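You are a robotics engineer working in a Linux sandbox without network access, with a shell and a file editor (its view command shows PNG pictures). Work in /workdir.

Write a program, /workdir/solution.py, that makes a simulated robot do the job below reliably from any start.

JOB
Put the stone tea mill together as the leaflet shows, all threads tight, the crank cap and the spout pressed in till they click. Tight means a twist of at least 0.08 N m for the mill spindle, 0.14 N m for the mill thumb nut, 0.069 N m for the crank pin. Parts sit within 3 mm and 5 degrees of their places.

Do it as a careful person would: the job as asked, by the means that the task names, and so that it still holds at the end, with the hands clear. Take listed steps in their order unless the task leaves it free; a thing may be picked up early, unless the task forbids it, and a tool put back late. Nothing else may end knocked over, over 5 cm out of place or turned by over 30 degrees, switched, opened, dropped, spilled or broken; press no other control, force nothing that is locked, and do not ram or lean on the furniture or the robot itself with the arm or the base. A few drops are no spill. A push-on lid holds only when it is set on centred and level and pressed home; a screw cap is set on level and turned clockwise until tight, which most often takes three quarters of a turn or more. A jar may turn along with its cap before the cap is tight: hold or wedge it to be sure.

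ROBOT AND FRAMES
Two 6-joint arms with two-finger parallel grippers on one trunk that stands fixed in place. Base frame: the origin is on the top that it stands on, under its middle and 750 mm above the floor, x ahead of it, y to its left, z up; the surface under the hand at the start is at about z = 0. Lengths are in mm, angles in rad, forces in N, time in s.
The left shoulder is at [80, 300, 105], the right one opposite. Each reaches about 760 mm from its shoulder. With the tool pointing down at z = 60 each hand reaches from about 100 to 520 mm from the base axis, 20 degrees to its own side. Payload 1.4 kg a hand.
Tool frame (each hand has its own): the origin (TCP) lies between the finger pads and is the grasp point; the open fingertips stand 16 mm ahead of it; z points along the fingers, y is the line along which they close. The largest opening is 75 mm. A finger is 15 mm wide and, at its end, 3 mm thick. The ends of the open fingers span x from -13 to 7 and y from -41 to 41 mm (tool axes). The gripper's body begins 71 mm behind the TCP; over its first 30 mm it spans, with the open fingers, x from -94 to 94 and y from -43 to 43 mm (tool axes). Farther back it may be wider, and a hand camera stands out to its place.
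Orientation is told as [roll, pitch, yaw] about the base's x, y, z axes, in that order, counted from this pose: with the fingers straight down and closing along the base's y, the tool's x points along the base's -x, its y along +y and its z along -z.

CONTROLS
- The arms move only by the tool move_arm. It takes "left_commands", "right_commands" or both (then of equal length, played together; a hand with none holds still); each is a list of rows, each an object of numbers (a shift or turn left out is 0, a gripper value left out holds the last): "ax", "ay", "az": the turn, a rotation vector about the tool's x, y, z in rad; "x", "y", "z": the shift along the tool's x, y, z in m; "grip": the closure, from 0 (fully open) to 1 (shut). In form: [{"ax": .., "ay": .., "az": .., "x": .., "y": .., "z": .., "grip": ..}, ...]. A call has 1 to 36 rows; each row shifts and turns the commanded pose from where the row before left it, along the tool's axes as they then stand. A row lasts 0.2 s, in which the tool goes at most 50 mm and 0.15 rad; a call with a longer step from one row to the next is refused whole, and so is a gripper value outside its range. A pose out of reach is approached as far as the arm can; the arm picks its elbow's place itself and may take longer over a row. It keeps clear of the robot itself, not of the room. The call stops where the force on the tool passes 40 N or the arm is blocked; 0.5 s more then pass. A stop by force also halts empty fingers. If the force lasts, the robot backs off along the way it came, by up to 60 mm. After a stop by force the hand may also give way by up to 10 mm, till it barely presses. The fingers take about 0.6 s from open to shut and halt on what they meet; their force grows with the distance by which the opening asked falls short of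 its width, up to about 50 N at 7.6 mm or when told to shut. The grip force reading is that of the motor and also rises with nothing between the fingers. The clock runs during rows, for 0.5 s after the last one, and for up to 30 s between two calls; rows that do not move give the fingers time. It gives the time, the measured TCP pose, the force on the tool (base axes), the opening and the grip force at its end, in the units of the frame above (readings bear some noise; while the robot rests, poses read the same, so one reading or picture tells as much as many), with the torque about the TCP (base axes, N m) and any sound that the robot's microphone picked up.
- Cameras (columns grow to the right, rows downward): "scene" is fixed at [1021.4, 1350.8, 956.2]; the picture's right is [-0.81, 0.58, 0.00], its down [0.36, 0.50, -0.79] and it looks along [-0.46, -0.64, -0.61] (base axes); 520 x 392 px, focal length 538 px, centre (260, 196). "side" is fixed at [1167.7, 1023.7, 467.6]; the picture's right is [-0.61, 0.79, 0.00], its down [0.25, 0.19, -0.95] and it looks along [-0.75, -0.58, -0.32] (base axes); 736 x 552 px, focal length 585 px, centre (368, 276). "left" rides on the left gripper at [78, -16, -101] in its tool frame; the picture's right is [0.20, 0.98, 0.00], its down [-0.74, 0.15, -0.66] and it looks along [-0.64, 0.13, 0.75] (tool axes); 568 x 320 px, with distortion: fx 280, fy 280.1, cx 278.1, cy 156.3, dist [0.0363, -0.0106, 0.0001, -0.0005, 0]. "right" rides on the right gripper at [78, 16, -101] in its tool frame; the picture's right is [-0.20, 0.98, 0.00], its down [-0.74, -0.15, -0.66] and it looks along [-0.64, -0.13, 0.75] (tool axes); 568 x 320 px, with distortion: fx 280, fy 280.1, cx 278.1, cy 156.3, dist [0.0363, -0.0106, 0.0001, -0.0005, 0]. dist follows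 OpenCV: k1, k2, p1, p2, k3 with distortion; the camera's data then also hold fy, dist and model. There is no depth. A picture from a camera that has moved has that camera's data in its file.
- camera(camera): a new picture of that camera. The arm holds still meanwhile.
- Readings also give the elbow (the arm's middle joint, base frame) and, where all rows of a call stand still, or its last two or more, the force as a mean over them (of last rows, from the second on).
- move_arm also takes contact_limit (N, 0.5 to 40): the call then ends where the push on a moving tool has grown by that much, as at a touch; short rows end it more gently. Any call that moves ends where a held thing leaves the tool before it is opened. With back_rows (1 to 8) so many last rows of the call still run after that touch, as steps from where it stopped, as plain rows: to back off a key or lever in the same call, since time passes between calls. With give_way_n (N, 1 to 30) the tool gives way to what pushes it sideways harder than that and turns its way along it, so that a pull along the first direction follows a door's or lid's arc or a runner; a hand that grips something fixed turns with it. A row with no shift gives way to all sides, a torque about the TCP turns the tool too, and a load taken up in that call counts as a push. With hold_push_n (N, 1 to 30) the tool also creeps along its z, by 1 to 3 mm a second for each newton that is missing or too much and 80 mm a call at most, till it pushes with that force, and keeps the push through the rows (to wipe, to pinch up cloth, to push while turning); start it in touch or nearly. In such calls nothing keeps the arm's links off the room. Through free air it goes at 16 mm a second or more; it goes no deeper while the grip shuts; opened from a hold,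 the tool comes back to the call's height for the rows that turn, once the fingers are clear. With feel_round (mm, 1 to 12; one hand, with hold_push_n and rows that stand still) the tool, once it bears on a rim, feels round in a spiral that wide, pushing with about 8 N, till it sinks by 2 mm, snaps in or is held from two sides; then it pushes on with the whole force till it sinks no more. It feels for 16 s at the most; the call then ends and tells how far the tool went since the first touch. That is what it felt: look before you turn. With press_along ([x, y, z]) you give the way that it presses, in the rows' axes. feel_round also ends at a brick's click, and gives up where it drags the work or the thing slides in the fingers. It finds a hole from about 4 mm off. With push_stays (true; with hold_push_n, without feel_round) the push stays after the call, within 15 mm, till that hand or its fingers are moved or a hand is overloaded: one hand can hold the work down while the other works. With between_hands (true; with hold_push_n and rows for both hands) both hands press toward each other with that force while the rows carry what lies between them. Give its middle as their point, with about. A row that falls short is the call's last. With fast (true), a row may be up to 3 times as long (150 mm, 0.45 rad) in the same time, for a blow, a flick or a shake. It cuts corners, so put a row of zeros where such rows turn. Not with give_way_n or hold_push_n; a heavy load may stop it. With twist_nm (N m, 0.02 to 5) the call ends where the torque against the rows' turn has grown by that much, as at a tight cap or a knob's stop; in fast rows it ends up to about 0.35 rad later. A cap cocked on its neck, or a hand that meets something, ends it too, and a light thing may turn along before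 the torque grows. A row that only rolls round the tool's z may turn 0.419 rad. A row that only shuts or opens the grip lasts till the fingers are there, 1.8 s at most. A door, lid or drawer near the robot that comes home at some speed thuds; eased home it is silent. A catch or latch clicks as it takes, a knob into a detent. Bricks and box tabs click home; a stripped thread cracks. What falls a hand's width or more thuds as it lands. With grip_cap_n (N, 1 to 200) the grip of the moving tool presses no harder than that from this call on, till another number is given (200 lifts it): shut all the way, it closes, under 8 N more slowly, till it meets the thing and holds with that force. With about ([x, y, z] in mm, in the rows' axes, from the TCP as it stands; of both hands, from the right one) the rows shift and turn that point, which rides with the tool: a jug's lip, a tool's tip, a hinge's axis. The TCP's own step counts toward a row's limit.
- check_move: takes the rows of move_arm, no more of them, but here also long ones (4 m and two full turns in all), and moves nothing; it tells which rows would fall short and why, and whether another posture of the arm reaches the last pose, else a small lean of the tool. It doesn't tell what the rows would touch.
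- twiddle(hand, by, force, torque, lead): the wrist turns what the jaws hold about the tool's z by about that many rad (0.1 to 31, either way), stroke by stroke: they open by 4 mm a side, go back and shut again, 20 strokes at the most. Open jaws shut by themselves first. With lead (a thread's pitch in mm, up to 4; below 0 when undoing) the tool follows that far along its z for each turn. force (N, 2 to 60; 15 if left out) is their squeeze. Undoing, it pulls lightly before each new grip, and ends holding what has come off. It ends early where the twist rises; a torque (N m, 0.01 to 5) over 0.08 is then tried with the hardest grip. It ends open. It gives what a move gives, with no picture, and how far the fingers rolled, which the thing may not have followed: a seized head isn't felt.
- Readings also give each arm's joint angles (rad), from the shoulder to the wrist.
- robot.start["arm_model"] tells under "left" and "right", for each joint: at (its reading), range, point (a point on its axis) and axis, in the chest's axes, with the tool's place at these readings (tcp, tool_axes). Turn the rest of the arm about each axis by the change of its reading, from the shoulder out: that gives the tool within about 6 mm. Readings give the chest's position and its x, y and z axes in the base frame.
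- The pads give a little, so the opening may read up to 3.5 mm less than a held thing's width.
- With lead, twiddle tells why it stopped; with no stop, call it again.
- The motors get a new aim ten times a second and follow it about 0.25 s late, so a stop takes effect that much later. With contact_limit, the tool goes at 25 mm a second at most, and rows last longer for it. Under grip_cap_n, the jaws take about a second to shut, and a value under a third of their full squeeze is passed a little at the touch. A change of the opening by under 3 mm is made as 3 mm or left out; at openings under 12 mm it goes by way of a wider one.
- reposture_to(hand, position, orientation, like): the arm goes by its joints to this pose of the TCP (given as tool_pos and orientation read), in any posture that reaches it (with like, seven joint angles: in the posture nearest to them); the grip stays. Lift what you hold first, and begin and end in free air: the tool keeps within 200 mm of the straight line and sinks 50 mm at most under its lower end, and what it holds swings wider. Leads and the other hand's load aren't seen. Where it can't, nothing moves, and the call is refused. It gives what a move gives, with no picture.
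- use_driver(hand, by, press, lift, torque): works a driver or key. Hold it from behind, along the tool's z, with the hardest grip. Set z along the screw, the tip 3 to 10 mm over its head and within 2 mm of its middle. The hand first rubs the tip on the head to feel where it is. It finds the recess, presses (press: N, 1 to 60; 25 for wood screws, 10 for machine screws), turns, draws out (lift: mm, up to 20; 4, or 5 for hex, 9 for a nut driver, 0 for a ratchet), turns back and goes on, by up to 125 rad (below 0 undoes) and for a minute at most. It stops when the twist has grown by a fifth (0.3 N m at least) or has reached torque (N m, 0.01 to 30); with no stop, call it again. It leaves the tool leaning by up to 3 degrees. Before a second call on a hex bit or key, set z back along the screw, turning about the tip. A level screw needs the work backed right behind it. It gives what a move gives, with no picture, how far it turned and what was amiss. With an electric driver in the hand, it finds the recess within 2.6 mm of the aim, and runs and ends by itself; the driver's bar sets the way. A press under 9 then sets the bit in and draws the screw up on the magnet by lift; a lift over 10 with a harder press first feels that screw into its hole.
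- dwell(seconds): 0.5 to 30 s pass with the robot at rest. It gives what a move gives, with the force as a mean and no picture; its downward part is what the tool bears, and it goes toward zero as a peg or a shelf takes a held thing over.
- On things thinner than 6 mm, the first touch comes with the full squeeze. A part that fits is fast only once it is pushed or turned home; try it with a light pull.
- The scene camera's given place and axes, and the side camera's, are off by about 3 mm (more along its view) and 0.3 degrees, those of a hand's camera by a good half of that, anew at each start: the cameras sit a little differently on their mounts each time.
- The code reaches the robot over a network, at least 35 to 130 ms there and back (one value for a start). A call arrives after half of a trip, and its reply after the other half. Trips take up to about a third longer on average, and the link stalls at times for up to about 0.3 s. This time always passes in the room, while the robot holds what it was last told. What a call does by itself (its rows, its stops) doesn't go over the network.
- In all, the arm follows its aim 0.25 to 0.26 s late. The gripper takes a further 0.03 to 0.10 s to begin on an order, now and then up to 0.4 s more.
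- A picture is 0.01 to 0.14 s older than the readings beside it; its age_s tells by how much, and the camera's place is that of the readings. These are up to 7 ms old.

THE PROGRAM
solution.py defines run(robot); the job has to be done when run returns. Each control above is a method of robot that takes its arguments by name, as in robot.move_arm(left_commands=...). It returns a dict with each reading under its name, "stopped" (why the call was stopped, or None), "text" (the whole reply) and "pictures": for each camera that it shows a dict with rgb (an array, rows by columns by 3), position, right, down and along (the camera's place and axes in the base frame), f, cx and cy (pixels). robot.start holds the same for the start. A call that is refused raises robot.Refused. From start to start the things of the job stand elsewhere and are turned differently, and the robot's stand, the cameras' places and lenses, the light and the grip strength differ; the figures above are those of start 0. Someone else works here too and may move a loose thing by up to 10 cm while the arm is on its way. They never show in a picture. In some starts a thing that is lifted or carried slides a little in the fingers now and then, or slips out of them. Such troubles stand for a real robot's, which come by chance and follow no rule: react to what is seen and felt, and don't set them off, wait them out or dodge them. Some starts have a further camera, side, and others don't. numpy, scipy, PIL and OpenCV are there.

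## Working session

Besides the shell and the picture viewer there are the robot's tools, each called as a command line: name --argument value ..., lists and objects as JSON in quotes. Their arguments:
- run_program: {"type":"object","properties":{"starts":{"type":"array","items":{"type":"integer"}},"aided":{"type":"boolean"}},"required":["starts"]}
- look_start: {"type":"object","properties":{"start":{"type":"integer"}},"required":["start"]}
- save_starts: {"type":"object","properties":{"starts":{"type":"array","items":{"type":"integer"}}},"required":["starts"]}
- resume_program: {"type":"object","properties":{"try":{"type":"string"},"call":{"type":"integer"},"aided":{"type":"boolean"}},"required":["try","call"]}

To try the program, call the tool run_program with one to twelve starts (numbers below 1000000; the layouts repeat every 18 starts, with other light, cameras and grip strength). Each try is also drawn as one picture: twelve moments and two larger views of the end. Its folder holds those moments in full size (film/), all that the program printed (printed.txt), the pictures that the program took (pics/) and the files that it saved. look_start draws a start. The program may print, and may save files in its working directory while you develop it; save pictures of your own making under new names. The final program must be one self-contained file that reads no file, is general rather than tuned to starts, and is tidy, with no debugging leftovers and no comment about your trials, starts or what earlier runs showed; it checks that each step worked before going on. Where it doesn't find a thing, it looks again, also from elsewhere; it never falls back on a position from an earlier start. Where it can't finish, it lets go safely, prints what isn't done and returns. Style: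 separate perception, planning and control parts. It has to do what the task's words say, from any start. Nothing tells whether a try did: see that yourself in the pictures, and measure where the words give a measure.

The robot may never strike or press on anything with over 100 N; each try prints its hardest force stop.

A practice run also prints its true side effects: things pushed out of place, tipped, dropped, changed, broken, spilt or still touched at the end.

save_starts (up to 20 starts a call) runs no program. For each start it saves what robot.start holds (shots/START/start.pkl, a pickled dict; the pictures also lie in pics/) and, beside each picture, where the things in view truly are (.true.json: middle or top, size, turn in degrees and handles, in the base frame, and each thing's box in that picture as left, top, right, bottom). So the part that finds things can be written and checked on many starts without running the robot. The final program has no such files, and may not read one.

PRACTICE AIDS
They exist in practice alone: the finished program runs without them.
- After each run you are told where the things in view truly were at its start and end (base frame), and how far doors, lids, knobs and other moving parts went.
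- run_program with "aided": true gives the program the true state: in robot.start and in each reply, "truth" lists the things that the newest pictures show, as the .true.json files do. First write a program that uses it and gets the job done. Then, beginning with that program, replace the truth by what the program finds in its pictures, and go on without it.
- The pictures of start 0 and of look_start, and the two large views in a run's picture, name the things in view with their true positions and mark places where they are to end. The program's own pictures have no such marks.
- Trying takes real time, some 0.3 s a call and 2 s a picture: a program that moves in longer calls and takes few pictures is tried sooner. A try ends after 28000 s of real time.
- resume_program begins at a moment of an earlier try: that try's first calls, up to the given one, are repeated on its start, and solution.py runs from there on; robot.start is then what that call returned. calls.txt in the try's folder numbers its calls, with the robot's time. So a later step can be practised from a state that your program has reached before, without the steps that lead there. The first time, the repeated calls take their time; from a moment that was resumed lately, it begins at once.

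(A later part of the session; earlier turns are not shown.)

```bash
cd /workdir; ls; wc -l src/*.py dev/*.py; cat solution.py | head -60
```

```text
build.sh
dev
pics
runs
shots
solution.py
src
start0
tmp
    21 src/00_head.py
   199 src/10_geometry.py
   108 src/20_models.py
    59 src/25_kinematics.py
   407 src/30_perception.py
   227 src/40_planning.py
   138 src/50_control.py
   238 src/60_job.py
    44 dev/dv.py
     8 dev/ed.py
    67 dev/ex.py
   133 dev/geo.py
   166 dev/geo2.py
    82 dev/harness.py
    39 dev/kin.py
  1411 dev/lib.py
    10 dev/millmodel.py
    69 dev/multi.py
    30 dev/partmodel.py
    36 dev/refine.py
    16 dev/sheet.py
    81 dev/xp.py
  3589 total
import sys; sys.path.insert(0,'/workdir/dev')
from harness import *
def run(robot):
    job=fresh(robot); job.rise(); k=start_number()
    if k in (0,12): steps(job,range(11))
    if k==7: steps(job,[9,10,11])
    if k==13: steps(job,[11])
```

```bash
cd /workdir; cat src/00_head.py src/10_geometry.py src/20_models.py src/25_kinematics.py
```

```text
"""Assemble the stone tea mill in the leaflet's order.

Perception fits edge models of the parts to the pictures and keeps one Kalman estimate of all poses and
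of the arms' own errors. Planning picks an arm, a lean and a clear path for each step. Control moves,
feels and checks. Lengths are in mm, angles in rad, forces in N.
"""
import itertools
from dataclasses import dataclass

import cv2
import numpy as np
from scipy.spatial import ConvexHull
from scipy.spatial.transform import Rotation

UP = np.array([0.0, 0.0, 1.0])
DOWN = np.diag([-1.0, 1.0, -1.0])
DEG = np.pi / 180


class Trouble(Exception):
    """A step did not go as it should."""
# ======================================================================================================
# Geometry
# ======================================================================================================

def turn(vector):
    return Rotation.from_rotvec(np.asarray(vector, float)).as_matrix()


def turn_vector(matrix):
    return Rotation.from_matrix(matrix).as_rotvec()


def pose(axes=None, place=(0, 0, 0)):
    result = np.eye(4)
    result[:3, 3] = place
    if axes is not None:
        result[:3, :3] = axes
    return result


def shift(x=0.0, y=0.0, z=0.0):
    return pose(None, (x, y, z))


def upright(x=0.0, y=0.0, z=0.0, yaw=0.0):
    return pose(turn(UP * yaw), (x, y, z))


def nudge(twist):
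    return pose(turn(twist[3:]), twist[:3])


def inverse(frame):
    return pose(frame[:3, :3].T, -frame[:3, :3].T @ frame[:3, 3])


def carry(frame, points):
    return np.asarray(points, float) @ frame[:3, :3].T + frame[:3, 3]


def adjoint(frame):
    """The matrix that takes a twist (shift, turn) in this frame to one about the base's origin."""
    axes = frame[:3, :3]
    return np.block([[axes, np.cross(frame[:3, 3], axes.T).T], [np.zeros((3, 3)), axes]])


def blend(start, end, share):
    axes = turn(share * turn_vector(end[:3, :3] @ start[:3, :3].T)) @ start[:3, :3]
    return pose(axes, start[:3, 3] + share * (end[:3, 3] - start[:3, 3]))


def separation(start, end):
    """The distance and the angle between two poses."""
    return (np.linalg.norm(end[:3, 3] - start[:3, 3]),
            np.linalg.norm(turn_vector(start[:3, :3].T @ end[:3, :3])))


def straight(start, end, step=30.0, angle=0.12):
    """Poses along the straight way from start (left out) to end."""
    length, swing = separation(start, end)
    count = int(max(1, np.ceil(length / step), np.ceil(swing / angle)))
    return [blend(start, end, k / count) for k in range(1, count + 1)]


def yaw_of(frame):
    return np.arctan2(frame[1, 0] - frame[0, 1], frame[0, 0] + frame[1, 1])


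def tilt_of(frame):
    return np.arccos(np.clip(frame[2, 2], -1, 1))


def wrap(angle):
    return (angle + np.pi) % (2 * np.pi) - np.pi


def unit(vectors):
    return vectors / (np.linalg.norm(vectors, axis=-1, keepdims=True) + 1e-12)


def line_points(start, end, step):
    """Points spread along a line, with its direction at each."""
    count = max(1, int(np.linalg.norm(end - start) / step + 0.37))
    shares = (np.arange(count) + 0.5) / count
    return start + shares[:, None] * (end - start), np.tile(unit(end - start), (count, 1))


class Lathe:
    """A turned solid, given by its (radius, height) profile from the foot up the outside.

    rings and sides pick the profile's corners and stretches that show as edges, tints overrides the colour
    of single stretches, and gap leaves out the rings' sector around +x.
    """

    def __init__(self, colour, profile, rings=None, sides=None, at=(0, 0), gap=0.0, tints=None, shiny=False):
        self.profile = np.array(profile, float)
        self.at = np.array([*at, 0.0])
        self.gap, self.shiny = gap, shiny
        steps = np.diff(self.profile, axis=0)
        self.rising = np.flatnonzero(steps[:, 1] > 0)
        self.rings = np.flatnonzero(self.profile[:, 0] > 0) if rings is None else rings
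        self.sides = self.rising if sides is None else sides
        shade = np.where(steps[:, 1] < 0, 0.3, 0.55)
        light = shade + (1 - shade) * np.maximum(-unit(steps)[:, 0], 0)
        self.colours = light[:, None] * np.array(colour, float)
        for index, tint in (tints or {}).items():
            self.colours[index] = tint

    def curves(self, eye, step):
        """The edges as seen from eye, each as points and tangents."""
        for radius, height in self.profile[self.rings]:
            count = max(12, int(2 * np.pi * radius / step))
            angles = (np.arange(count) + 0.5) * 2 * np.pi / count - np.pi
            angles = angles[np.abs(angles) >= self.gap]
            cos, sin = np.cos(angles), np.sin(angles)
            yield np.c_[radius * cos, radius * sin, height + 0 * cos] + self.at, np.c_[-sin, cos, 0 * cos]
        x, y, z = eye - self.at
        for index in self.sides:
            (r0, z0), (r1, z1) = self.profile[index:index + 2]
            cosine = (r0 - (r1 - r0) / (z1 - z0) * (z0 - z)) / max(np.hypot(x, y), 1e-6)
            if abs(cosine) < 0.98:
                for angle in np.arctan2(y, x) + np.arccos(cosine) * np.array([1, -1]):
                    out = np.array([np.cos(angle), np.sin(angle), 0])
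                    yield line_points(self.at + r0 * out + z0 * UP, self.at + r1 * out + z1 * UP, step)

    def hit(self, eye, rays):
        """How far along each ray the surface is met, and its colour there."""
        x, y, z = eye - self.at
        rise = np.where(np.abs(rays[:, 2]) < 1e-9, 1e-9, rays[:, 2])
        flat, mixed, square = rays[:, 0] ** 2 + rays[:, 1] ** 2, x * rays[:, 0] + y * rays[:, 1], x * x + y * y
        reach = np.full((len(self.profile) - 1, len(rays)), np.inf)
        for index, ((r0, z0), (r1, z1)) in enumerate(zip(self.profile, self.profile[1:])):
            if z0 == z1:
                t = (z0 - z) / rise
                r2 = square + t * (2 * mixed + t * flat)
                reach[index] = np.where((t > 0) & ((r2 - r0 * r0) * (r2 - r1 * r1) <= 0), t, np.inf)
                continue
            slope = (r1 - r0) / (z1 - z0)
            radius = r0 + slope * (z - z0)
            a, b = flat - (slope * rise) ** 2, mixed - radius * slope * rise
            a = np.where(np.abs(a) < 1e-9, 1e-9, a)
            disc = b * b - a * (square - radius ** 2)
            root = np.sqrt(np.maximum(disc, 0))
            for t in ((-b - root) / a, (-b + root) / a):
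                height = z + t * rise
                met = (disc > 0) & (t > 0) & ((height - z0) * (height - z1) <= 0)
                reach[index] = np.where(met, np.minimum(reach[index], t), reach[index])
        return reach.min(0), self.colours[reach.argmin(0)]

    @property
    def corners(self):
        """Points on the outside."""
        angles = np.arange(8) * np.pi / 4
        return np.vstack([np.c_[r * np.cos(angles), r * np.sin(angles), np.full(8, z)]
                          for r, z in self.profile if r > 0]) + self.at

    def distance(self, points):
        """How far each point lies outside the solid's envelope."""
        radial = np.hypot(points[..., 0] - self.at[0], points[..., 1] - self.at[1])
        result = np.full(radial.shape, np.inf)
        for index in self.rising:
            (r0, z0), (r1, z1) = self.profile[index:index + 2]
            out, over = radial - max(r0, r1), np.maximum(z0 - points[..., 2], points[..., 2] - z1)
            result = np.minimum(result, np.where((out > 0) & (over > 0), np.hypot(out, over),
                                                 np.maximum(out, over)))
        return result


class Hull:
    """A convex solid, given by its corners; lines picks the pairs of them that show as edges."""

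    shiny = False

    def __init__(self, colour, corners, lines=()):
        self.corners, self.lines = np.array(corners, float), lines
        self.planes = np.unique(np.round(ConvexHull(self.corners).equations, 6), axis=0)
        self.colours = (0.55 + 0.45 * np.maximum(self.planes[:, 2], 0))[:, None] * np.array(colour, float)

    def curves(self, eye, step):
        return (line_points(self.corners[a], self.corners[b], step) for a, b in self.lines)

    def hit(self, eye, rays):
        facing = rays @ self.planes[:, :3].T
        facing = np.where(np.abs(facing) < 1e-9, 1e-9, facing)
        t = -(self.planes[:, :3] @ eye + self.planes[:, 3]) / facing
        entries = np.where(facing < 0, t, -np.inf)
        entry, leave = entries.max(1), np.where(facing > 0, t, np.inf).min(1)
        return np.where((entry < leave) & (entry > 0), entry, np.inf), self.colours[entries.argmax(1)]

    def distance(self, points):
        return (points @ self.planes[:, :3].T + self.planes[:, 3]).max(-1)


TOP_LINES = ((4, 5), (5, 6), (6, 7), (7, 4))


def box(colour, xs, ys, zs, lines=TOP_LINES):
    outline = ((xs[0], ys[0]), (xs[1], ys[0]), (xs[1], ys[1]), (xs[0], ys[1]))
    return Hull(colour, [(x, y, z) for z in zs for x, y in outline], lines)
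# ======================================================================================================
# What the things look like. Each stands on its origin; the mill's origin is under its axis, +x to the bowl.
# ======================================================================================================

STONE, WOOD, BRASS, STEEL = (165, 172, 178), (225, 180, 120), (215, 170, 55), (200, 203, 210)
COPPER, CLAY, ROSEWOOD, CHINA = (205, 105, 50), (175, 105, 90), (150, 80, 70), (205, 208, 200)
BAMBOO, BLACK, PAPER, TABLE = (200, 185, 105), (30, 30, 33), (225, 225, 220), (75, 68, 58)


def spout_wall(side):
    outline = ((-32.5, 0), (32.5, 0), (32.5, 4), (13.7, 18), (-32.5, 18))
    return Hull(BAMBOO, [(x, side * y, z) for y in (8, 11) for x, z in outline],
                ((2, 3), (3, 4), (4, 0), (5, 6), (6, 7), (7, 8), (8, 9), (9, 5), (4, 9)))


SHAPES = {
    "mill base": [
        box(WOOD, (-85, 165), (-82, 82), (0, 17.4)),
        Lathe(STONE, [(52, 17.4), (52, 56), (77.5, 62.5), (77.5, 79.6), (70.1, 79.6), (67.4, 68.2), (47.8, 68.2)],
              rings=[0, 2, 3, 4, 5, 6], sides=[0, 2], gap=0.3, tints={5: (130, 135, 140)}),
        Lathe(STONE, [(47.8, 68.2), (47.8, 100), (0, 100)], rings=[1]),
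        Lathe(STEEL, [(1.85, 100), (1.85, 110.2), (0, 110.2)], rings=[1], tints={1: (225, 228, 235)}, shiny=True),
        Lathe((175, 135, 85), [(21.3, 17.45), (0, 17.45)], at=(124, 0)),
        box(STONE, (77.5, 87.7), (-13.6, 13.6), (55, 63.3), TOP_LINES[:3])],
    "peg board": [box(WOOD, (-62.3, 62.3), (-97.2, 97.2), (0, 10))],
    "mill spindle": [
        Lathe(STEEL, [(6.85, 0), (6.85, 45), (3, 45), (3, 59.3), (0, 59.3)], rings=[0, 1, 3],
              tints={0: (140, 115, 85), 2: (125, 128, 135)}, shiny=True)],
    "brass sleeve": [
        Lathe(BRASS, [(10.75, 0), (10.75, 39.8), (7.6, 39.8), (7.6, 0)], rings=[0, 1, 2],
              tints={0: (170, 105, 25), 2: (60, 30, 8)}, shiny=True)],
    "runner stone": [
        Lathe(STONE, [(48, 0), (48, 29.1), (46.3, 31.1), (21.3, 31.1)], rings=[0, 1]),
        Lathe(BRASS, [(21.3, 31.1), (21.3, 46), (16.65, 46), (16.65, 31.1), (11.3, 31.1), (11.3, 46), (8.2, 46),
                      (8.2, 0)], rings=[0, 1, 2, 5, 6], sides=[0],
              tints={0: (130, 110, 45), 2: (40, 30, 8), 3: (40, 30, 8), 4: (60, 48, 15), 6: (40, 30, 8)}),
        box(WOOD, (-93, -47), (-11.7, 11.7), (8.7, 24),
            ((4, 5), (6, 7), (7, 4), (0, 1), (2, 3), (3, 0), (0, 4), (3, 7))),
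        Lathe(STEEL, [(1.9, 24), (1.9, 35), (0, 35)], rings=[1], at=(-80.6, 0), tints={1: (235, 238, 245)},
              shiny=True)],
    "mill thumb nut": [
        Lathe(BRASS, [(11, 0), (11, 5), (13, 5), (13, 16.6), (11.7, 17), (0, 17)], rings=[0, 2, 3], sides=[2],
              tints={0: (90, 55, 10), 2: (160, 100, 20), 3: (215, 175, 60), 4: (225, 190, 70)})],
    "crank pin": [
        Lathe(STEEL, [(9, 0), (9, 12.3), (5.9, 12.3), (5.9, 56.1), (3, 56.1), (3, 65.1), (0, 65.1)],
              tints={0: (140, 115, 85), 2: (140, 115, 85), 4: (130, 115, 100)}, shiny=True)],
    "crank grip": [
        Lathe(ROSEWOOD, [(11.8, 0), (11.8, 44), (6.4, 44), (6.4, 0)], rings=[0, 1, 2], tints={2: (35, 18, 15)})],
    "crank cap": [Lathe(BLACK, [(9.8, 0), (9.8, 10.5), (8.75, 13.6), (6, 16), (0, 16)])],
    "copper hopper": [
        Lathe(COPPER, [(25.4, 0), (25.4, 14.3), (30, 30.8), (30, 50), (26.6, 50), (22.6, 0)], rings=[0, 3, 4],
              tints={4: (55, 18, 6)})],
    "hopper lid": [
        Lathe(CLAY, [(26, 0), (26, 7), (30, 7), (30, 12.5), (8, 14.4), (8, 21), (9.8, 21), (9.8, 31), (8.3, 33.2),
                     (0, 33.2)], rings=[2, 3, 4, 7, 8], sides=[2, 4, 6])],
    "powder bowl": [
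        Lathe(CHINA, [(19.3, 0), (19.3, 8), (23.5, 9), (27.3, 15.5), (29, 23), (29, 34), (25.6, 34), (25, 18), (17, 9),
                      (0, 9)], rings=[0, 2, 3, 4, 5, 6], sides=[0, 2, 3, 4],
              tints={6: (130, 132, 125), 7: (140, 142, 135), 8: (150, 152, 145)})],
    "powder sieve": [
        Lathe(STEEL, [(24, 0), (24, 6), (29, 6), (29, 18), (26.1, 18), (26.1, 9), (21, 9), (21, 3), (0, 3)],
              rings=[2, 3, 4], sides=[2], tints={0: (60, 60, 62), 2: (70, 68, 68), 4: (130, 133, 140)}, shiny=True)],
    "bamboo spout": [spout_wall(1), spout_wall(-1),
                     box((165, 150, 85), (-32.5, 32.5), (-8, 8), (0, 4.3), ((5, 6), (7, 4)))],
    "paper cup": [Lathe(PAPER, [(30, 0), (44, 146), (0, 146)], rings=[1])],
}

TURNED = ("mill base", "peg board", "runner stone", "bamboo spout")
PEGS = {"brass sleeve": (34, 68, 10), "crank grip": (34, 0, 10), "crank cap": (34, -68, 10),
        "mill spindle": (-34, 68, 10), "crank pin": (-34, 0, 10), "mill thumb nut": (-34, -68, 10)}

# A finger's sections from the tip back, in the tool's frame: z, the span in x, the thickness.
FINGER = np.array([(15.2, -4.3, 6.3, 2.4), (12, -7.7, 7.2, 2.6), (-2, -19.4, 7.1, 5.2), (-12, -26.1, 7.1, 6.9),
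                   (-30, -38.7, 7.7, 13.8), (-52, -88, 7.2, 23.5), (-62, -88, 7.2, 23.5)])
FULL_GAP = 75.0


def finger_shape(gap):
    """The open fingers as their own camera sees them."""
    def section(side, z, back, front, thickness):
        return [(x, side * (gap / 2 + y), z) for x, y in ((back, 0), (front, 0), (front, thickness), (back, 1))]

    return [Hull(BLACK, section(side, *FINGER[k]) + section(side, *FINGER[k + 1]),
                 [(2, 6)] + [(0, 4)] * (k < 4) + [(0, 1), (1, 2)] * (k == 0))
            for side in (1, -1) for k in range(5)]


def hand_shape(gap, margin=1.5):
    """What the hand hides from its own camera."""
    def section(side, z, back, front, thickness):
        return [(x, side * (gap / 2 + y), z + margin) for x in (back - margin, front + margin)
                for y in (-margin, thickness + margin)]

    return [box(BLACK, (-90, 22), (-70, 70), (-90, -61), ())] + [
        Hull(BLACK, section(side, *near) + section(side, *far))
        for side in (1, -1) for near, far in zip(FINGER[[0, 1, 3, 4, 5]], FINGER[[1, 3, 4, 5, 6]])]


def hand_spheres(gap, lens):
    """The room that a hand takes up, as rows of x, y, z and radius in the tool's frame."""
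    spheres = [(*lens, 22), (*(lens + (0, 0, -12)), 22), (45, 0, -118, 14), (15, 0, -120, 16)]
    spheres += [(x, y, -80, 24) for x in (-72, -44, -14) for y in (-40, 0, 40)]
    spheres += [(-44, 0, z, 40) for z in (-115, -145)]
    for z in (15.2, 9, 2, -6, -14, -22, -30, -41, -52):
        back, front, thickness = (np.interp(-z, -FINGER[:, 0], column) for column in FINGER.T[1:])
        spheres += [(x, side * (gap / 2 + y), z, -3 * (z > 5)) for side in (1, -1) for y in (0, thickness)
                    for x in np.linspace(back, front, 2 + int((front - back) / 18))]
    return np.array(spheres, float)
class Kinematics:
    """One arm's joints: a turn about the vertical, three pitch joints, the wrist's yaw and the roll."""

    def __init__(self, start, side):
        model = start["arm_model"][side]
        used = [i for i, axis in enumerate(model["axis"]) if np.linalg.norm(axis) > 0.5]
        chest = np.array(start["chest position"], float)
        self.rest = np.array(model["at"], float)[used]
        self.low, self.high = np.array(model["range"], float)[used].T
        self.points = np.array(model["point"], float)[used] + chest
        self.axes = unit(np.array(model["axis"], float)[used])
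        self.tool = pose(Rotation.from_matrix(np.array(model["tool_axes"]).T).as_matrix(), model["tcp"] + chest)
        self.base = self.points[0, :2]
        self.level = np.r_[0, self.rest[1:4], np.pi / 2, 0]
        self.level[3] -= turn_vector(self.forward(self.level)[0][:3, :3] @ DOWN)[1]
        tool, points, axes = self.forward(self.level)
        self.signs = np.sign(axes[range(6), (2, 1, 1, 1, 0, 2)])
        wrist = np.array([points[5, 0], points[5, 1], points[4, 2]])
        self.wrist = carry(inverse(tool), wrist)
        plane = [complex(p[0] - self.base[0], p[2]) for p in (*points[1:4], wrist)]
        self.shoulder, self.links = plane[0], np.diff(plane)

    def forward(self, angles):
        """The tool's pose, and a point on each joint's axis with its direction."""
        frame, points, axes = np.eye(4), [], []
        for point, axis, swing in zip(self.points, self.axes, turn(self.axes * (angles - self.rest)[:, None])):
            points.append(carry(frame, point))
            axes.append(frame[:3, :3] @ axis)
            frame = frame @ pose(swing, point - swing @ point)
        return frame @ self.tool, np.array(points), np.array(axes)

    def solve(self, tools):
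        """The joint angles for one pose or many, and how far the elbow is from its limits (below 0: beyond)."""
        x, y, z = np.moveaxis(tools[..., :3, :3] @ self.wrist + tools[..., :3, 3] - (*self.base, 0), -1, 0)
        heading = np.arctan2(y, x)
        m, cos, sin = tools[..., :3, :3] @ DOWN, np.cos(heading)[..., None], np.sin(heading)[..., None]
        ahead, aside = cos * m[..., 0, :] + sin * m[..., 1, :], cos * m[..., 1, :] - sin * m[..., 0, :]
        pitch, yaw = np.arctan2(ahead[..., 2], m[..., 2, 2]), -np.arcsin(np.clip(aside[..., 2], -1, 1))
        roll = np.arctan2(aside[..., 0], aside[..., 1])
        upper, fore, neck = self.links
        span = np.hypot(x, y) + 1j * z - neck * np.exp(-1j * pitch) - self.shoulder
        cosine = (abs(span) ** 2 - abs(upper) ** 2 - abs(fore) ** 2) / (2 * abs(upper) * abs(fore))
        elbow = np.angle(fore / upper) + np.arccos(np.clip(cosine, -1, 1))
        shoulder = -np.angle(span / (upper + fore * np.exp(-1j * elbow)))
        swings = np.stack([heading, shoulder, elbow, pitch - shoulder - elbow, yaw, roll], -1)
        return self.level + self.signs * swings, 3 * (1 - abs(cosine))

    def margin(self, angles):
        return np.minimum(angles - self.low, self.high - angles).min(-1)

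    def spheres(self, angles):
        """The room that the links take up at each row of angles, as x, y, z and radius."""
        swings = (angles - self.level) * self.signs
        bends = np.exp(-1j * np.cumsum(swings[:, 1:4], axis=1))
        joints = self.shoulder + np.c_[np.zeros(len(angles)), np.cumsum(self.links * bends, axis=1)]
        shares = np.linspace(0.25, 1, 4)
        plane = np.hstack([joints[:, [k]] + shares * (joints[:, [k + 1]] - joints[:, [k]]) for k in range(3)])
        return np.stack([self.base[0] + plane.real * np.cos(swings[:, :1]),
                         self.base[1] + plane.real * np.sin(swings[:, :1]), plane.imag, 0 * plane.imag + 50], -1)
```

```bash
cd /workdir; cat src/30_perception.py
```

```text
# ======================================================================================================
# Perception
# ======================================================================================================

class Filter:
    """One Gaussian over all that is uncertain: the arms' errors, the cameras' mounts, the things' poses."""

    def __init__(self):
        self.mean, self.cov = np.zeros(0), np.zeros((0, 0))

    def add(self, sigmas):
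        block = slice(len(self.mean), len(self.mean) + len(sigmas))
        self.mean, self.cov = np.pad(self.mean, (0, len(sigmas))), np.pad(self.cov, (0, len(sigmas)))
        self.renew(block, sigmas)
        return block

    def renew(self, block, sigmas, rows=None):
        """Start a block anew, as the given combination of the present errors plus noise."""
        rows = np.zeros((len(sigmas), len(self.mean))) if rows is None else rows
        shared = rows @ self.cov
        self.mean[block] = 0
        self.cov[block, :], self.cov[:, block] = shared, shared.T
        self.cov[block, block] = shared @ rows.T + np.diag(np.square(sigmas))

    def loosen(self, block, sigmas, keep=1.0):
        """Let a block fade by the factor keep and take on noise."""
        keep = np.broadcast_to(keep, len(sigmas))
        self.mean[block] *= keep
        self.cov[block, :] *= keep[:, None]
        self.cov[:, block] *= keep
        self.cov[block, block] += np.diag(np.square(sigmas))


def spread(across, along, tilt, yaw):
    """The sigmas of a pose's six errors."""
    return np.array([across, across, along, tilt, tilt, yaw], float)


class Frame:
    """Something with an uncertain pose, which rides on its parent (None: the table)."""

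    def __init__(self, estimate):
        self.estimate, self.block = estimate, estimate.add(np.zeros(6))
        self.parent, self.nominal = None, None

    @property
    def local(self):
        return self.nominal @ nudge(self.estimate.mean[self.block])

    @property
    def pose(self):
        return self.local if self.parent is None else self.parent.pose @ self.local

    def slopes(self):
        """How the pose moves with each entry of the filter, as twists about the base's origin."""
        rows = np.zeros((6, len(self.estimate.mean))) if self.parent is None else self.parent.slopes()
        rows[:, self.block] += adjoint(self.pose)
        return rows

    def put(self, parent, local, sigmas):
        self.parent, self.nominal = parent, local
        self.estimate.renew(self.block, sigmas)

    def hand_to(self, parent, sigmas):
        """Ride on another parent from now on, keeping what is known."""
        here, rows = self.pose, self.slopes() - (0 if parent is None else parent.slopes())
        self.parent, self.nominal = parent, here if parent is None else inverse(parent.pose) @ here
        self.estimate.renew(self.block, sigmas, adjoint(inverse(here)) @ rows)

    def loosen(self, sigmas, about=None):
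        """Allow for a chance move, along the own axes or those of a frame given in the parent's."""
        root = np.diag(sigmas) if about is None else adjoint(inverse(self.local) @ about) * sigmas
        self.estimate.cov[self.block, self.block] += root @ root.T


class Thing(Frame):
    def __init__(self, estimate, name, shape):
        super().__init__(estimate)
        self.name, self.shape = name, shape
        self.corners = np.vstack([solid.corners for solid in shape])
        self.middle = (self.corners.min(0) + self.corners.max(0)) / 2
        self.size = np.linalg.norm(self.corners - self.middle, axis=1).max()

    @property
    def known(self):
        return self.nominal is not None


class Tool:
    """Where a hand truly is: its reading, put right by the joints' offsets, sag and play, and the stand."""

    PLAY = np.array([0.002, 0.0015, 0.0015, 0.0015, 0.002, 0.003])
    parent = None

    def __init__(self, estimate, kinematics, reading):
        self.estimate, self.kinematics = estimate, kinematics
        self.stand = estimate.add(spread(5, 5, 0.008, 0.008))
        self.joints = estimate.add([0.03] * 6 + [0.02] * 3 + [0.006] * 3)
        self.play = estimate.add(self.PLAY)
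        self.reading, self.angles = reading, kinematics.solve(reading)[0]
        self.load = 0.0

    def read(self, reading):
        angles = self.kinematics.solve(reading)[0]
        keep = 0.95 * np.exp(-np.abs(angles - self.angles) / 0.04)
        self.estimate.loosen(self.play, self.PLAY * np.sqrt(1 - keep ** 2), keep)
        self.reading, self.angles = reading, angles

    def _layout(self, angles):
        """The joints' twists, and how each joint's error follows from the filter's entries."""
        tool, points, axes = self.kinematics.forward(angles)
        levers = np.cross(tool[:3, 3] - points, -UP)
        sag = np.diag((levers * axes).sum(1) / 400)[:, 1:4]
        return tool, np.c_[np.cross(points, axes), axes].T, np.c_[np.eye(6), sag, sag * self.load]

    def _error(self, angles):
        tool, _, mix = self._layout(angles)
        mean = self.estimate.mean
        bent = self.kinematics.forward(angles + mix @ mean[self.joints] + mean[self.play])[0]
        base = shift(*self.kinematics.base)
        return base @ nudge(mean[self.stand]) @ inverse(base) @ bent @ inverse(tool)

    @property
    def pose(self):
        return self._error(self.angles) @ self.reading

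    def slopes(self):
        _, twists, mix = self._layout(self.angles)
        rows = np.zeros((6, len(self.estimate.mean)))
        rows[:, self.stand] = adjoint(shift(*self.kinematics.base))
        rows[:, self.joints], rows[:, self.play] = twists @ mix, twists
        return rows

    def angles_for(self, true_poses):
        """The true joint angles for many poses, and by how much their readings stay within the ranges."""
        mean, base = self.estimate.mean, shift(*self.kinematics.base)
        angles, stretch = self.kinematics.solve(base @ nudge(-mean[self.stand]) @ inverse(base) @ true_poses)
        readings = angles - mean[self.joints][:6] - np.r_[0, 0.7 * mean[self.joints][6:9], 0, 0]
        return angles, np.minimum(stretch, self.kinematics.margin(readings))

    def reading_for(self, true_pose, rounds=3):
        """What the readings will be when the hand is truly at this pose."""
        reading = true_pose
        for _ in range(rounds):
            reading = inverse(self._error(self.kinematics.solve(reading)[0])) @ true_pose
        return reading


def picture_pose(picture):
    axes = np.array([picture["right"], picture["down"], picture["along"]], float).T
    return pose(Rotation.from_matrix(axes).as_matrix(), picture["position"])


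class View:
    """A picture with its lens, the camera's frame and the hand in front of it, if any."""

    def __init__(self, picture, camera, hand=None):
        self.rgb = picture["rgb"]
        self.image = cv2.GaussianBlur(self.rgb.astype(np.float32), (0, 0), 0.7)
        self.size = np.array(self.rgb.shape[1::-1])
        self.focal = np.array([picture["f"], picture.get("fy", picture["f"])], float)
        self.centre = np.array([picture["cx"], picture["cy"]]) - 0.5
        self.lens = np.array(picture.get("dist", np.zeros(5)), float)
        self.camera, self.hand = camera, hand
        self._gradients = {}

    def gradients(self, level):
        """The colour gradients along x and y of the picture halved so many times."""
        if level not in self._gradients:
            image = self.image
            for _ in range(level):
                image = cv2.pyrDown(image)
            self._gradients[level] = [cv2.Sobel(image, cv2.CV_32F, *order, scale=1 / 8) for order in ((1, 0), (0, 1))]
        return self._gradients[level]

    def project(self, points):
        """The pixels of points given in the camera's frame."""
        x, y = np.moveaxis(points[..., :2] / np.maximum(points[..., 2:], 1.0), -1, 0)
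        k1, k2, p1, p2, k3 = self.lens
        r2 = np.minimum(x * x + y * y, 2.5)
        gain = 1 + r2 * (k1 + r2 * (k2 + r2 * k3))
        bent = x * gain + 2 * p1 * x * y + p2 * (r2 + 2 * x * x), y * gain + p1 * (r2 + 2 * y * y) + 2 * p2 * x * y
        return np.stack(bent, -1) * self.focal + self.centre

    def rays(self, pixels):
        """The directions of pixels in the camera's frame."""
        matrix = np.array([[self.focal[0], 0, self.centre[0]], [0, self.focal[1], self.centre[1]], [0, 0, 1]])
        flat = cv2.undistortPoints(np.array(pixels, float).reshape(-1, 1, 2), matrix, self.lens)[:, 0]
        return np.c_[flat, np.ones(len(flat))]

    def inside(self, pixels, margin=3):
        return ((pixels > margin) & (pixels < self.size - 1 - margin)).all(-1)

    def read(self, pixels):
        """The colours at a 2-D array of pixels."""
        pixels = pixels.astype(np.float32)
        return cv2.remap(self.image, pixels[..., 0], pixels[..., 1], cv2.INTER_LINEAR,
                         borderMode=cv2.BORDER_REPLICATE)


def cast(bodies, eye, rays):
    """For each ray: how far it gets among the (shape, pose) bodies, the colour it meets and the body's number."""
    reach, owner = np.full(len(rays), np.inf), np.full(len(rays), -1)
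    colour = np.tile(np.array(TABLE, float), (len(rays), 1))
    for number, (shape, frame) in enumerate(bodies):
        local_eye, local_rays = carry(inverse(frame), eye), rays @ frame[:3, :3]
        for solid in shape:
            t, met = solid.hit(local_eye, local_rays)
            nearer = t < reach
            reach[nearer], colour[nearer], owner[nearer] = t[nearer], met[nearer], number
    return reach, colour, owner


class Edges:
    """The points at which a shape should show edges in a view, and the step in colour expected at each."""

    def __init__(self, view, camera, shape, frame, bodies, mask=None, spacing=5.0):
        """bodies holds all that stands in the view, the shape too; mask is a body that only hides."""
        eye, to_camera = camera[:3, 3], inverse(camera)
        step = spacing * max(np.linalg.norm(frame[:3, 3] - eye), 100) / view.focal[0]
        local_eye = carry(inverse(frame), eye)
        curves = [(*curve, solid.shiny) for solid in shape for curve in solid.curves(local_eye, step)]
        counts = [len(curve[0]) for curve in curves]
        points = carry(frame, np.vstack([curve[0] for curve in curves]))
        seen = carry(to_camera, points)
        pixels = view.project(seen)
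        index = np.flatnonzero((seen[:, 2] > 20) & view.inside(pixels))
        points, pixels = points[index], pixels[index]
        tangents = np.vstack([curve[1] for curve in curves])[index] @ frame[:3, :3].T

        rays = points - eye
        length = np.linalg.norm(rays, axis=1, keepdims=True)
        across = unit(np.cross(rays, tangents))
        aside = across * 1.2 * length / view.focal[0]
        bodies = bodies + ([mask] if mask else [])
        reach, colour, owner = cast(bodies, eye, np.vstack([rays, rays + aside, rays - aside]))
        reach, colour, owner = reach.reshape(3, -1), np.sqrt(colour).reshape(3, -1, 3), owner.reshape(3, -1)
        change = colour[1] - colour[2]
        good = (reach[0] > 1 - 2 / length[:, 0]) & (np.linalg.norm(change, axis=1) > 1)
        if mask:
            good &= (owner != len(bodies) - 1).all(0)

        normals = unit(view.project(carry(to_camera, points + 0.5 * tangents)) - pixels) @ [[0, 1], [-1, 0]]
        scale = ((view.project(carry(to_camera, points + 0.1 * across)) - pixels) * normals).sum(1)[:, None] / 0.1
        pull = across * np.abs(scale)
        self.points, self.pixels, self.normals = points[good], pixels[good], (normals * np.sign(scale))[good]
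        self.slopes = np.c_[pull, np.cross(points, pull)][good]
        self.change = unit(change)[good]
        self.curve = np.repeat(np.arange(len(curves)), counts)[index][good]
        shiny = np.repeat([curve[2] for curve in curves], counts)[index]
        self.doubt = np.maximum(0.5 * shiny, 0.25 * (owner[1] != owner[2]))[good]

    def __len__(self):
        return len(self.pixels)

    def measure(self, view, sigma, offset=(0, 0)):
        """How far along its normal each edge truly lies, and how clearly it shows (0 to 1)."""
        half = np.ceil(min(2.5 * sigma + 1, 10))
        steps = np.arange(-half - 1, half + 1.01, 0.5)
        line = (self.pixels + offset)[:, None] + steps[:, None] * self.normals[:, None]
        along = (self.normals @ [[0, 1], [-1, 0]])[:, None]
        colours = sum(view.read(line + a * along) for a in (-1.2, 0, 1.2)) / 3
        change = colours[:, 2:] - colours[:, :-2]
        agreed, size = np.einsum("nmc,nc->nm", change, self.change), np.linalg.norm(change, axis=2)
        strength = np.maximum(np.where(agreed > 0, (agreed + size) / 2, 0), size * self.doubt[:, None])
        before, middle, after = strength[:, :-2], strength[:, 1:-1], strength[:, 2:]
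        peaks = np.where((middle > before) & (middle >= after) & (middle > 3), middle, 0)
        places = steps[2:-2] + 0.25 * (before - after) / np.minimum(before - 2 * middle + after, -1e-6) * (peaks > 0)
        best = np.arange(len(self)), (np.tanh(peaks / 25) / (1 + (places / (2 * sigma)) ** 2)).argmax(1)
        return places[best], np.tanh(peaks[best] / 15)

    def information(self, misses, weights):
        """The normal equations for the shape's twist; each curve may lie a little off as a whole."""
        weighted = self.slopes * weights[:, None]
        matrix, vector = weighted.T @ self.slopes, weighted.T @ misses
        for curve in np.unique(self.curve):
            own = self.curve == curve
            total, slope = weights[own].sum() + 1 / 0.25 ** 2, weighted[own].sum(0)
            matrix -= np.outer(slope, slope) / total
            vector -= slope * (weights[own] @ misses[own]) / total
        return matrix, vector

    def scores(self, view, radius, most=120, level=0):
        """How well the edges match the (halved) picture at each shift of up to radius of its pixels."""
        gradients = view.gradients(level)
        total = np.zeros((2 * radius + 1, 2 * radius + 1), np.float32)
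        chosen = np.linspace(0, len(self) - 1, min(most, len(self))).astype(int)
        for i in chosen:
            low = np.round(self.pixels[i] / 2 ** level).astype(int) - radius
            (x0, y0), (x1, y1) = np.maximum(low, 0), np.minimum(low + 2 * radius + 1, gradients[0].shape[1::-1])
            gx, gy = (g[y0:y1, x0:x1] @ self.change[i].astype(np.float32) for g in gradients)
            nx, ny = self.normals[i].tolist()
            across = nx * gx + ny * gy
            strength = np.maximum(across, -self.doubt[i] * across) - np.abs(ny * gx - nx * gy)
            total[y0 - low[1]:y1 - low[1], x0 - low[0]:x1 - low[0]] += np.tanh(np.maximum(strength, 0) / 8)
        return total / len(chosen)


class Scene:
    """The things on the table, and their fitting to pictures."""

    FLOOR = spread(0.1, 0.1, 0.002, 0.002)

    def __init__(self):
        self.estimate = Filter()
        self.things = {name: Thing(self.estimate, name, shape) for name, shape in SHAPES.items()}

    def __getitem__(self, name):
        return self.things[name]

    @property
    def known(self):
        return [thing for thing in self.things.values() if thing.known]

    def in_view(self, view):
        to_camera, found = inverse(view.camera.pose), []
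        slopes = view.size / 2 / view.focal
        for thing in self.known:
            seen = carry(to_camera @ thing.pose, thing.middle)
            if np.all(np.abs(seen[:2]) - slopes * seen[2] < thing.size * np.hypot(1, slopes)):
                found.append(thing)
        return found

    def edges(self, view, things, spacing=5.0):
        camera = view.camera.pose
        bodies = {thing: (thing.shape, thing.pose) for thing in self.in_view(view) + things}
        mask = view.hand and (view.hand, view.camera.parent.pose)
        return {thing: Edges(view, camera, *bodies[thing], list(bodies.values()), mask, spacing) for thing in things}

    def observe(self, view, things, least=0.4):
        """Fit things to a picture. Return the share of matched edges of those that showed enough of them;
        the estimate takes in only the things whose share is at least as asked."""
        estimate, shares = self.estimate, {}
        prior = estimate.mean.copy()
        edges = {thing: e for thing, e in self.edges(view, things).items() if len(e) >= 12}
        starts = {thing: self._first_guess(view, thing, e) for thing, e in edges.items()}
        while edges:
            cov, found = self._fit(view, edges, starts, prior)
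            shares.update(found)
            worst = min(found, key=found.get)
            if found[worst] >= least:
                estimate.cov = cov
                break
            estimate.mean = prior.copy()
            del edges[worst]
        return shares

    def choose(self, view, thing, options, least):
        """Fit a thing from each of several poses in its parent's frame, and keep the best fit if its share
        is at least as asked. Return that share."""
        estimate = self.estimate
        before = best = thing.nominal, estimate.mean.copy(), estimate.cov
        top = 0.0
        for local in options:
            thing.nominal, estimate.mean, estimate.cov = local, before[1].copy(), before[2]
            estimate.mean[thing.block] = 0
            share = self.observe(view, [thing], least).get(thing, 0)
            if share > max(top, least):
                best = thing.nominal, estimate.mean, estimate.cov
            top = max(top, share)
            if share > 0.85:
                break
        thing.nominal, estimate.mean, estimate.cov = best
        return top

    def _first_guess(self, view, thing, edges):
        """A thing's likely shift in the picture, and how many pixels its edges may be off from there."""
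        slopes = edges.slopes @ (thing.slopes() - view.camera.slopes())
        sigma = np.sqrt(np.percentile(((slopes @ self.estimate.cov) * slopes).sum(1), 85))
        if sigma < 2:
            return np.zeros(2), max(sigma, 0.8)
        radius = int(min(3 * sigma, 70))
        scores = cv2.GaussianBlur(edges.scores(view, radius), (0, 0), 1.0 if sigma < 8 else 1.5)
        grid = np.mgrid[-radius:radius + 1, -radius:radius + 1]
        scores *= 1 - 0.02 * (grid ** 2).sum(0) / sigma ** 2
        best = np.unravel_index(scores.argmax(), scores.shape)
        return np.array(best[::-1], float) - radius, min(1 + sigma / 5, 3.0)

    def _fit(self, view, edges, starts, prior):
        """An iterated Kalman update. It moves the mean and returns the new covariance and the shares."""
        estimate, things = self.estimate, list(edges)
        rounds = 6 if max(sigma for _, sigma in starts.values()) > 1.5 else 4
        for step in range(rounds):
            edges = self.edges(view, things) if step else edges
            size, shares = 6 * len(things), {}
            matrix, floor, vector = np.zeros((size, size)), np.zeros((size, size)), np.zeros(size)
            for number, thing in enumerate(things):
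                offset, sigma = starts[thing]
                offset, sigma = offset * (step == 0), sigma * (0.45 / sigma) ** (step / (rounds - 1))
                if len(edges[thing]) < 6:
                    shares[thing] = 0.0
                    continue
                misses, clarity = edges[thing].measure(view, sigma, offset)
                weights = clarity / (sigma ** 2 + misses ** 2)
                own = slice(6 * number, 6 * number + 6)
                matrix[own, own], vector[own] = edges[thing].information(misses + edges[thing].normals @ offset,
                                                                         weights)
                root = adjoint(thing.pose) * self.FLOOR
                floor[own, own] = root @ root.T
                shares[thing] = float(np.mean((clarity > 0) & (np.abs(misses) < 0.9)))
            camera = view.camera.slopes()
            rows = np.vstack([thing.slopes() - camera for thing in things])
            shared = estimate.cov @ rows.T
            gain = shared @ np.linalg.inv(np.eye(size) + matrix @ (rows @ shared + floor))
            estimate.mean = prior + gain @ (vector + matrix @ rows @ (estimate.mean - prior))
        cov = estimate.cov - gain @ matrix @ shared.T
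        return (cov + cov.T) / 2, shares
```

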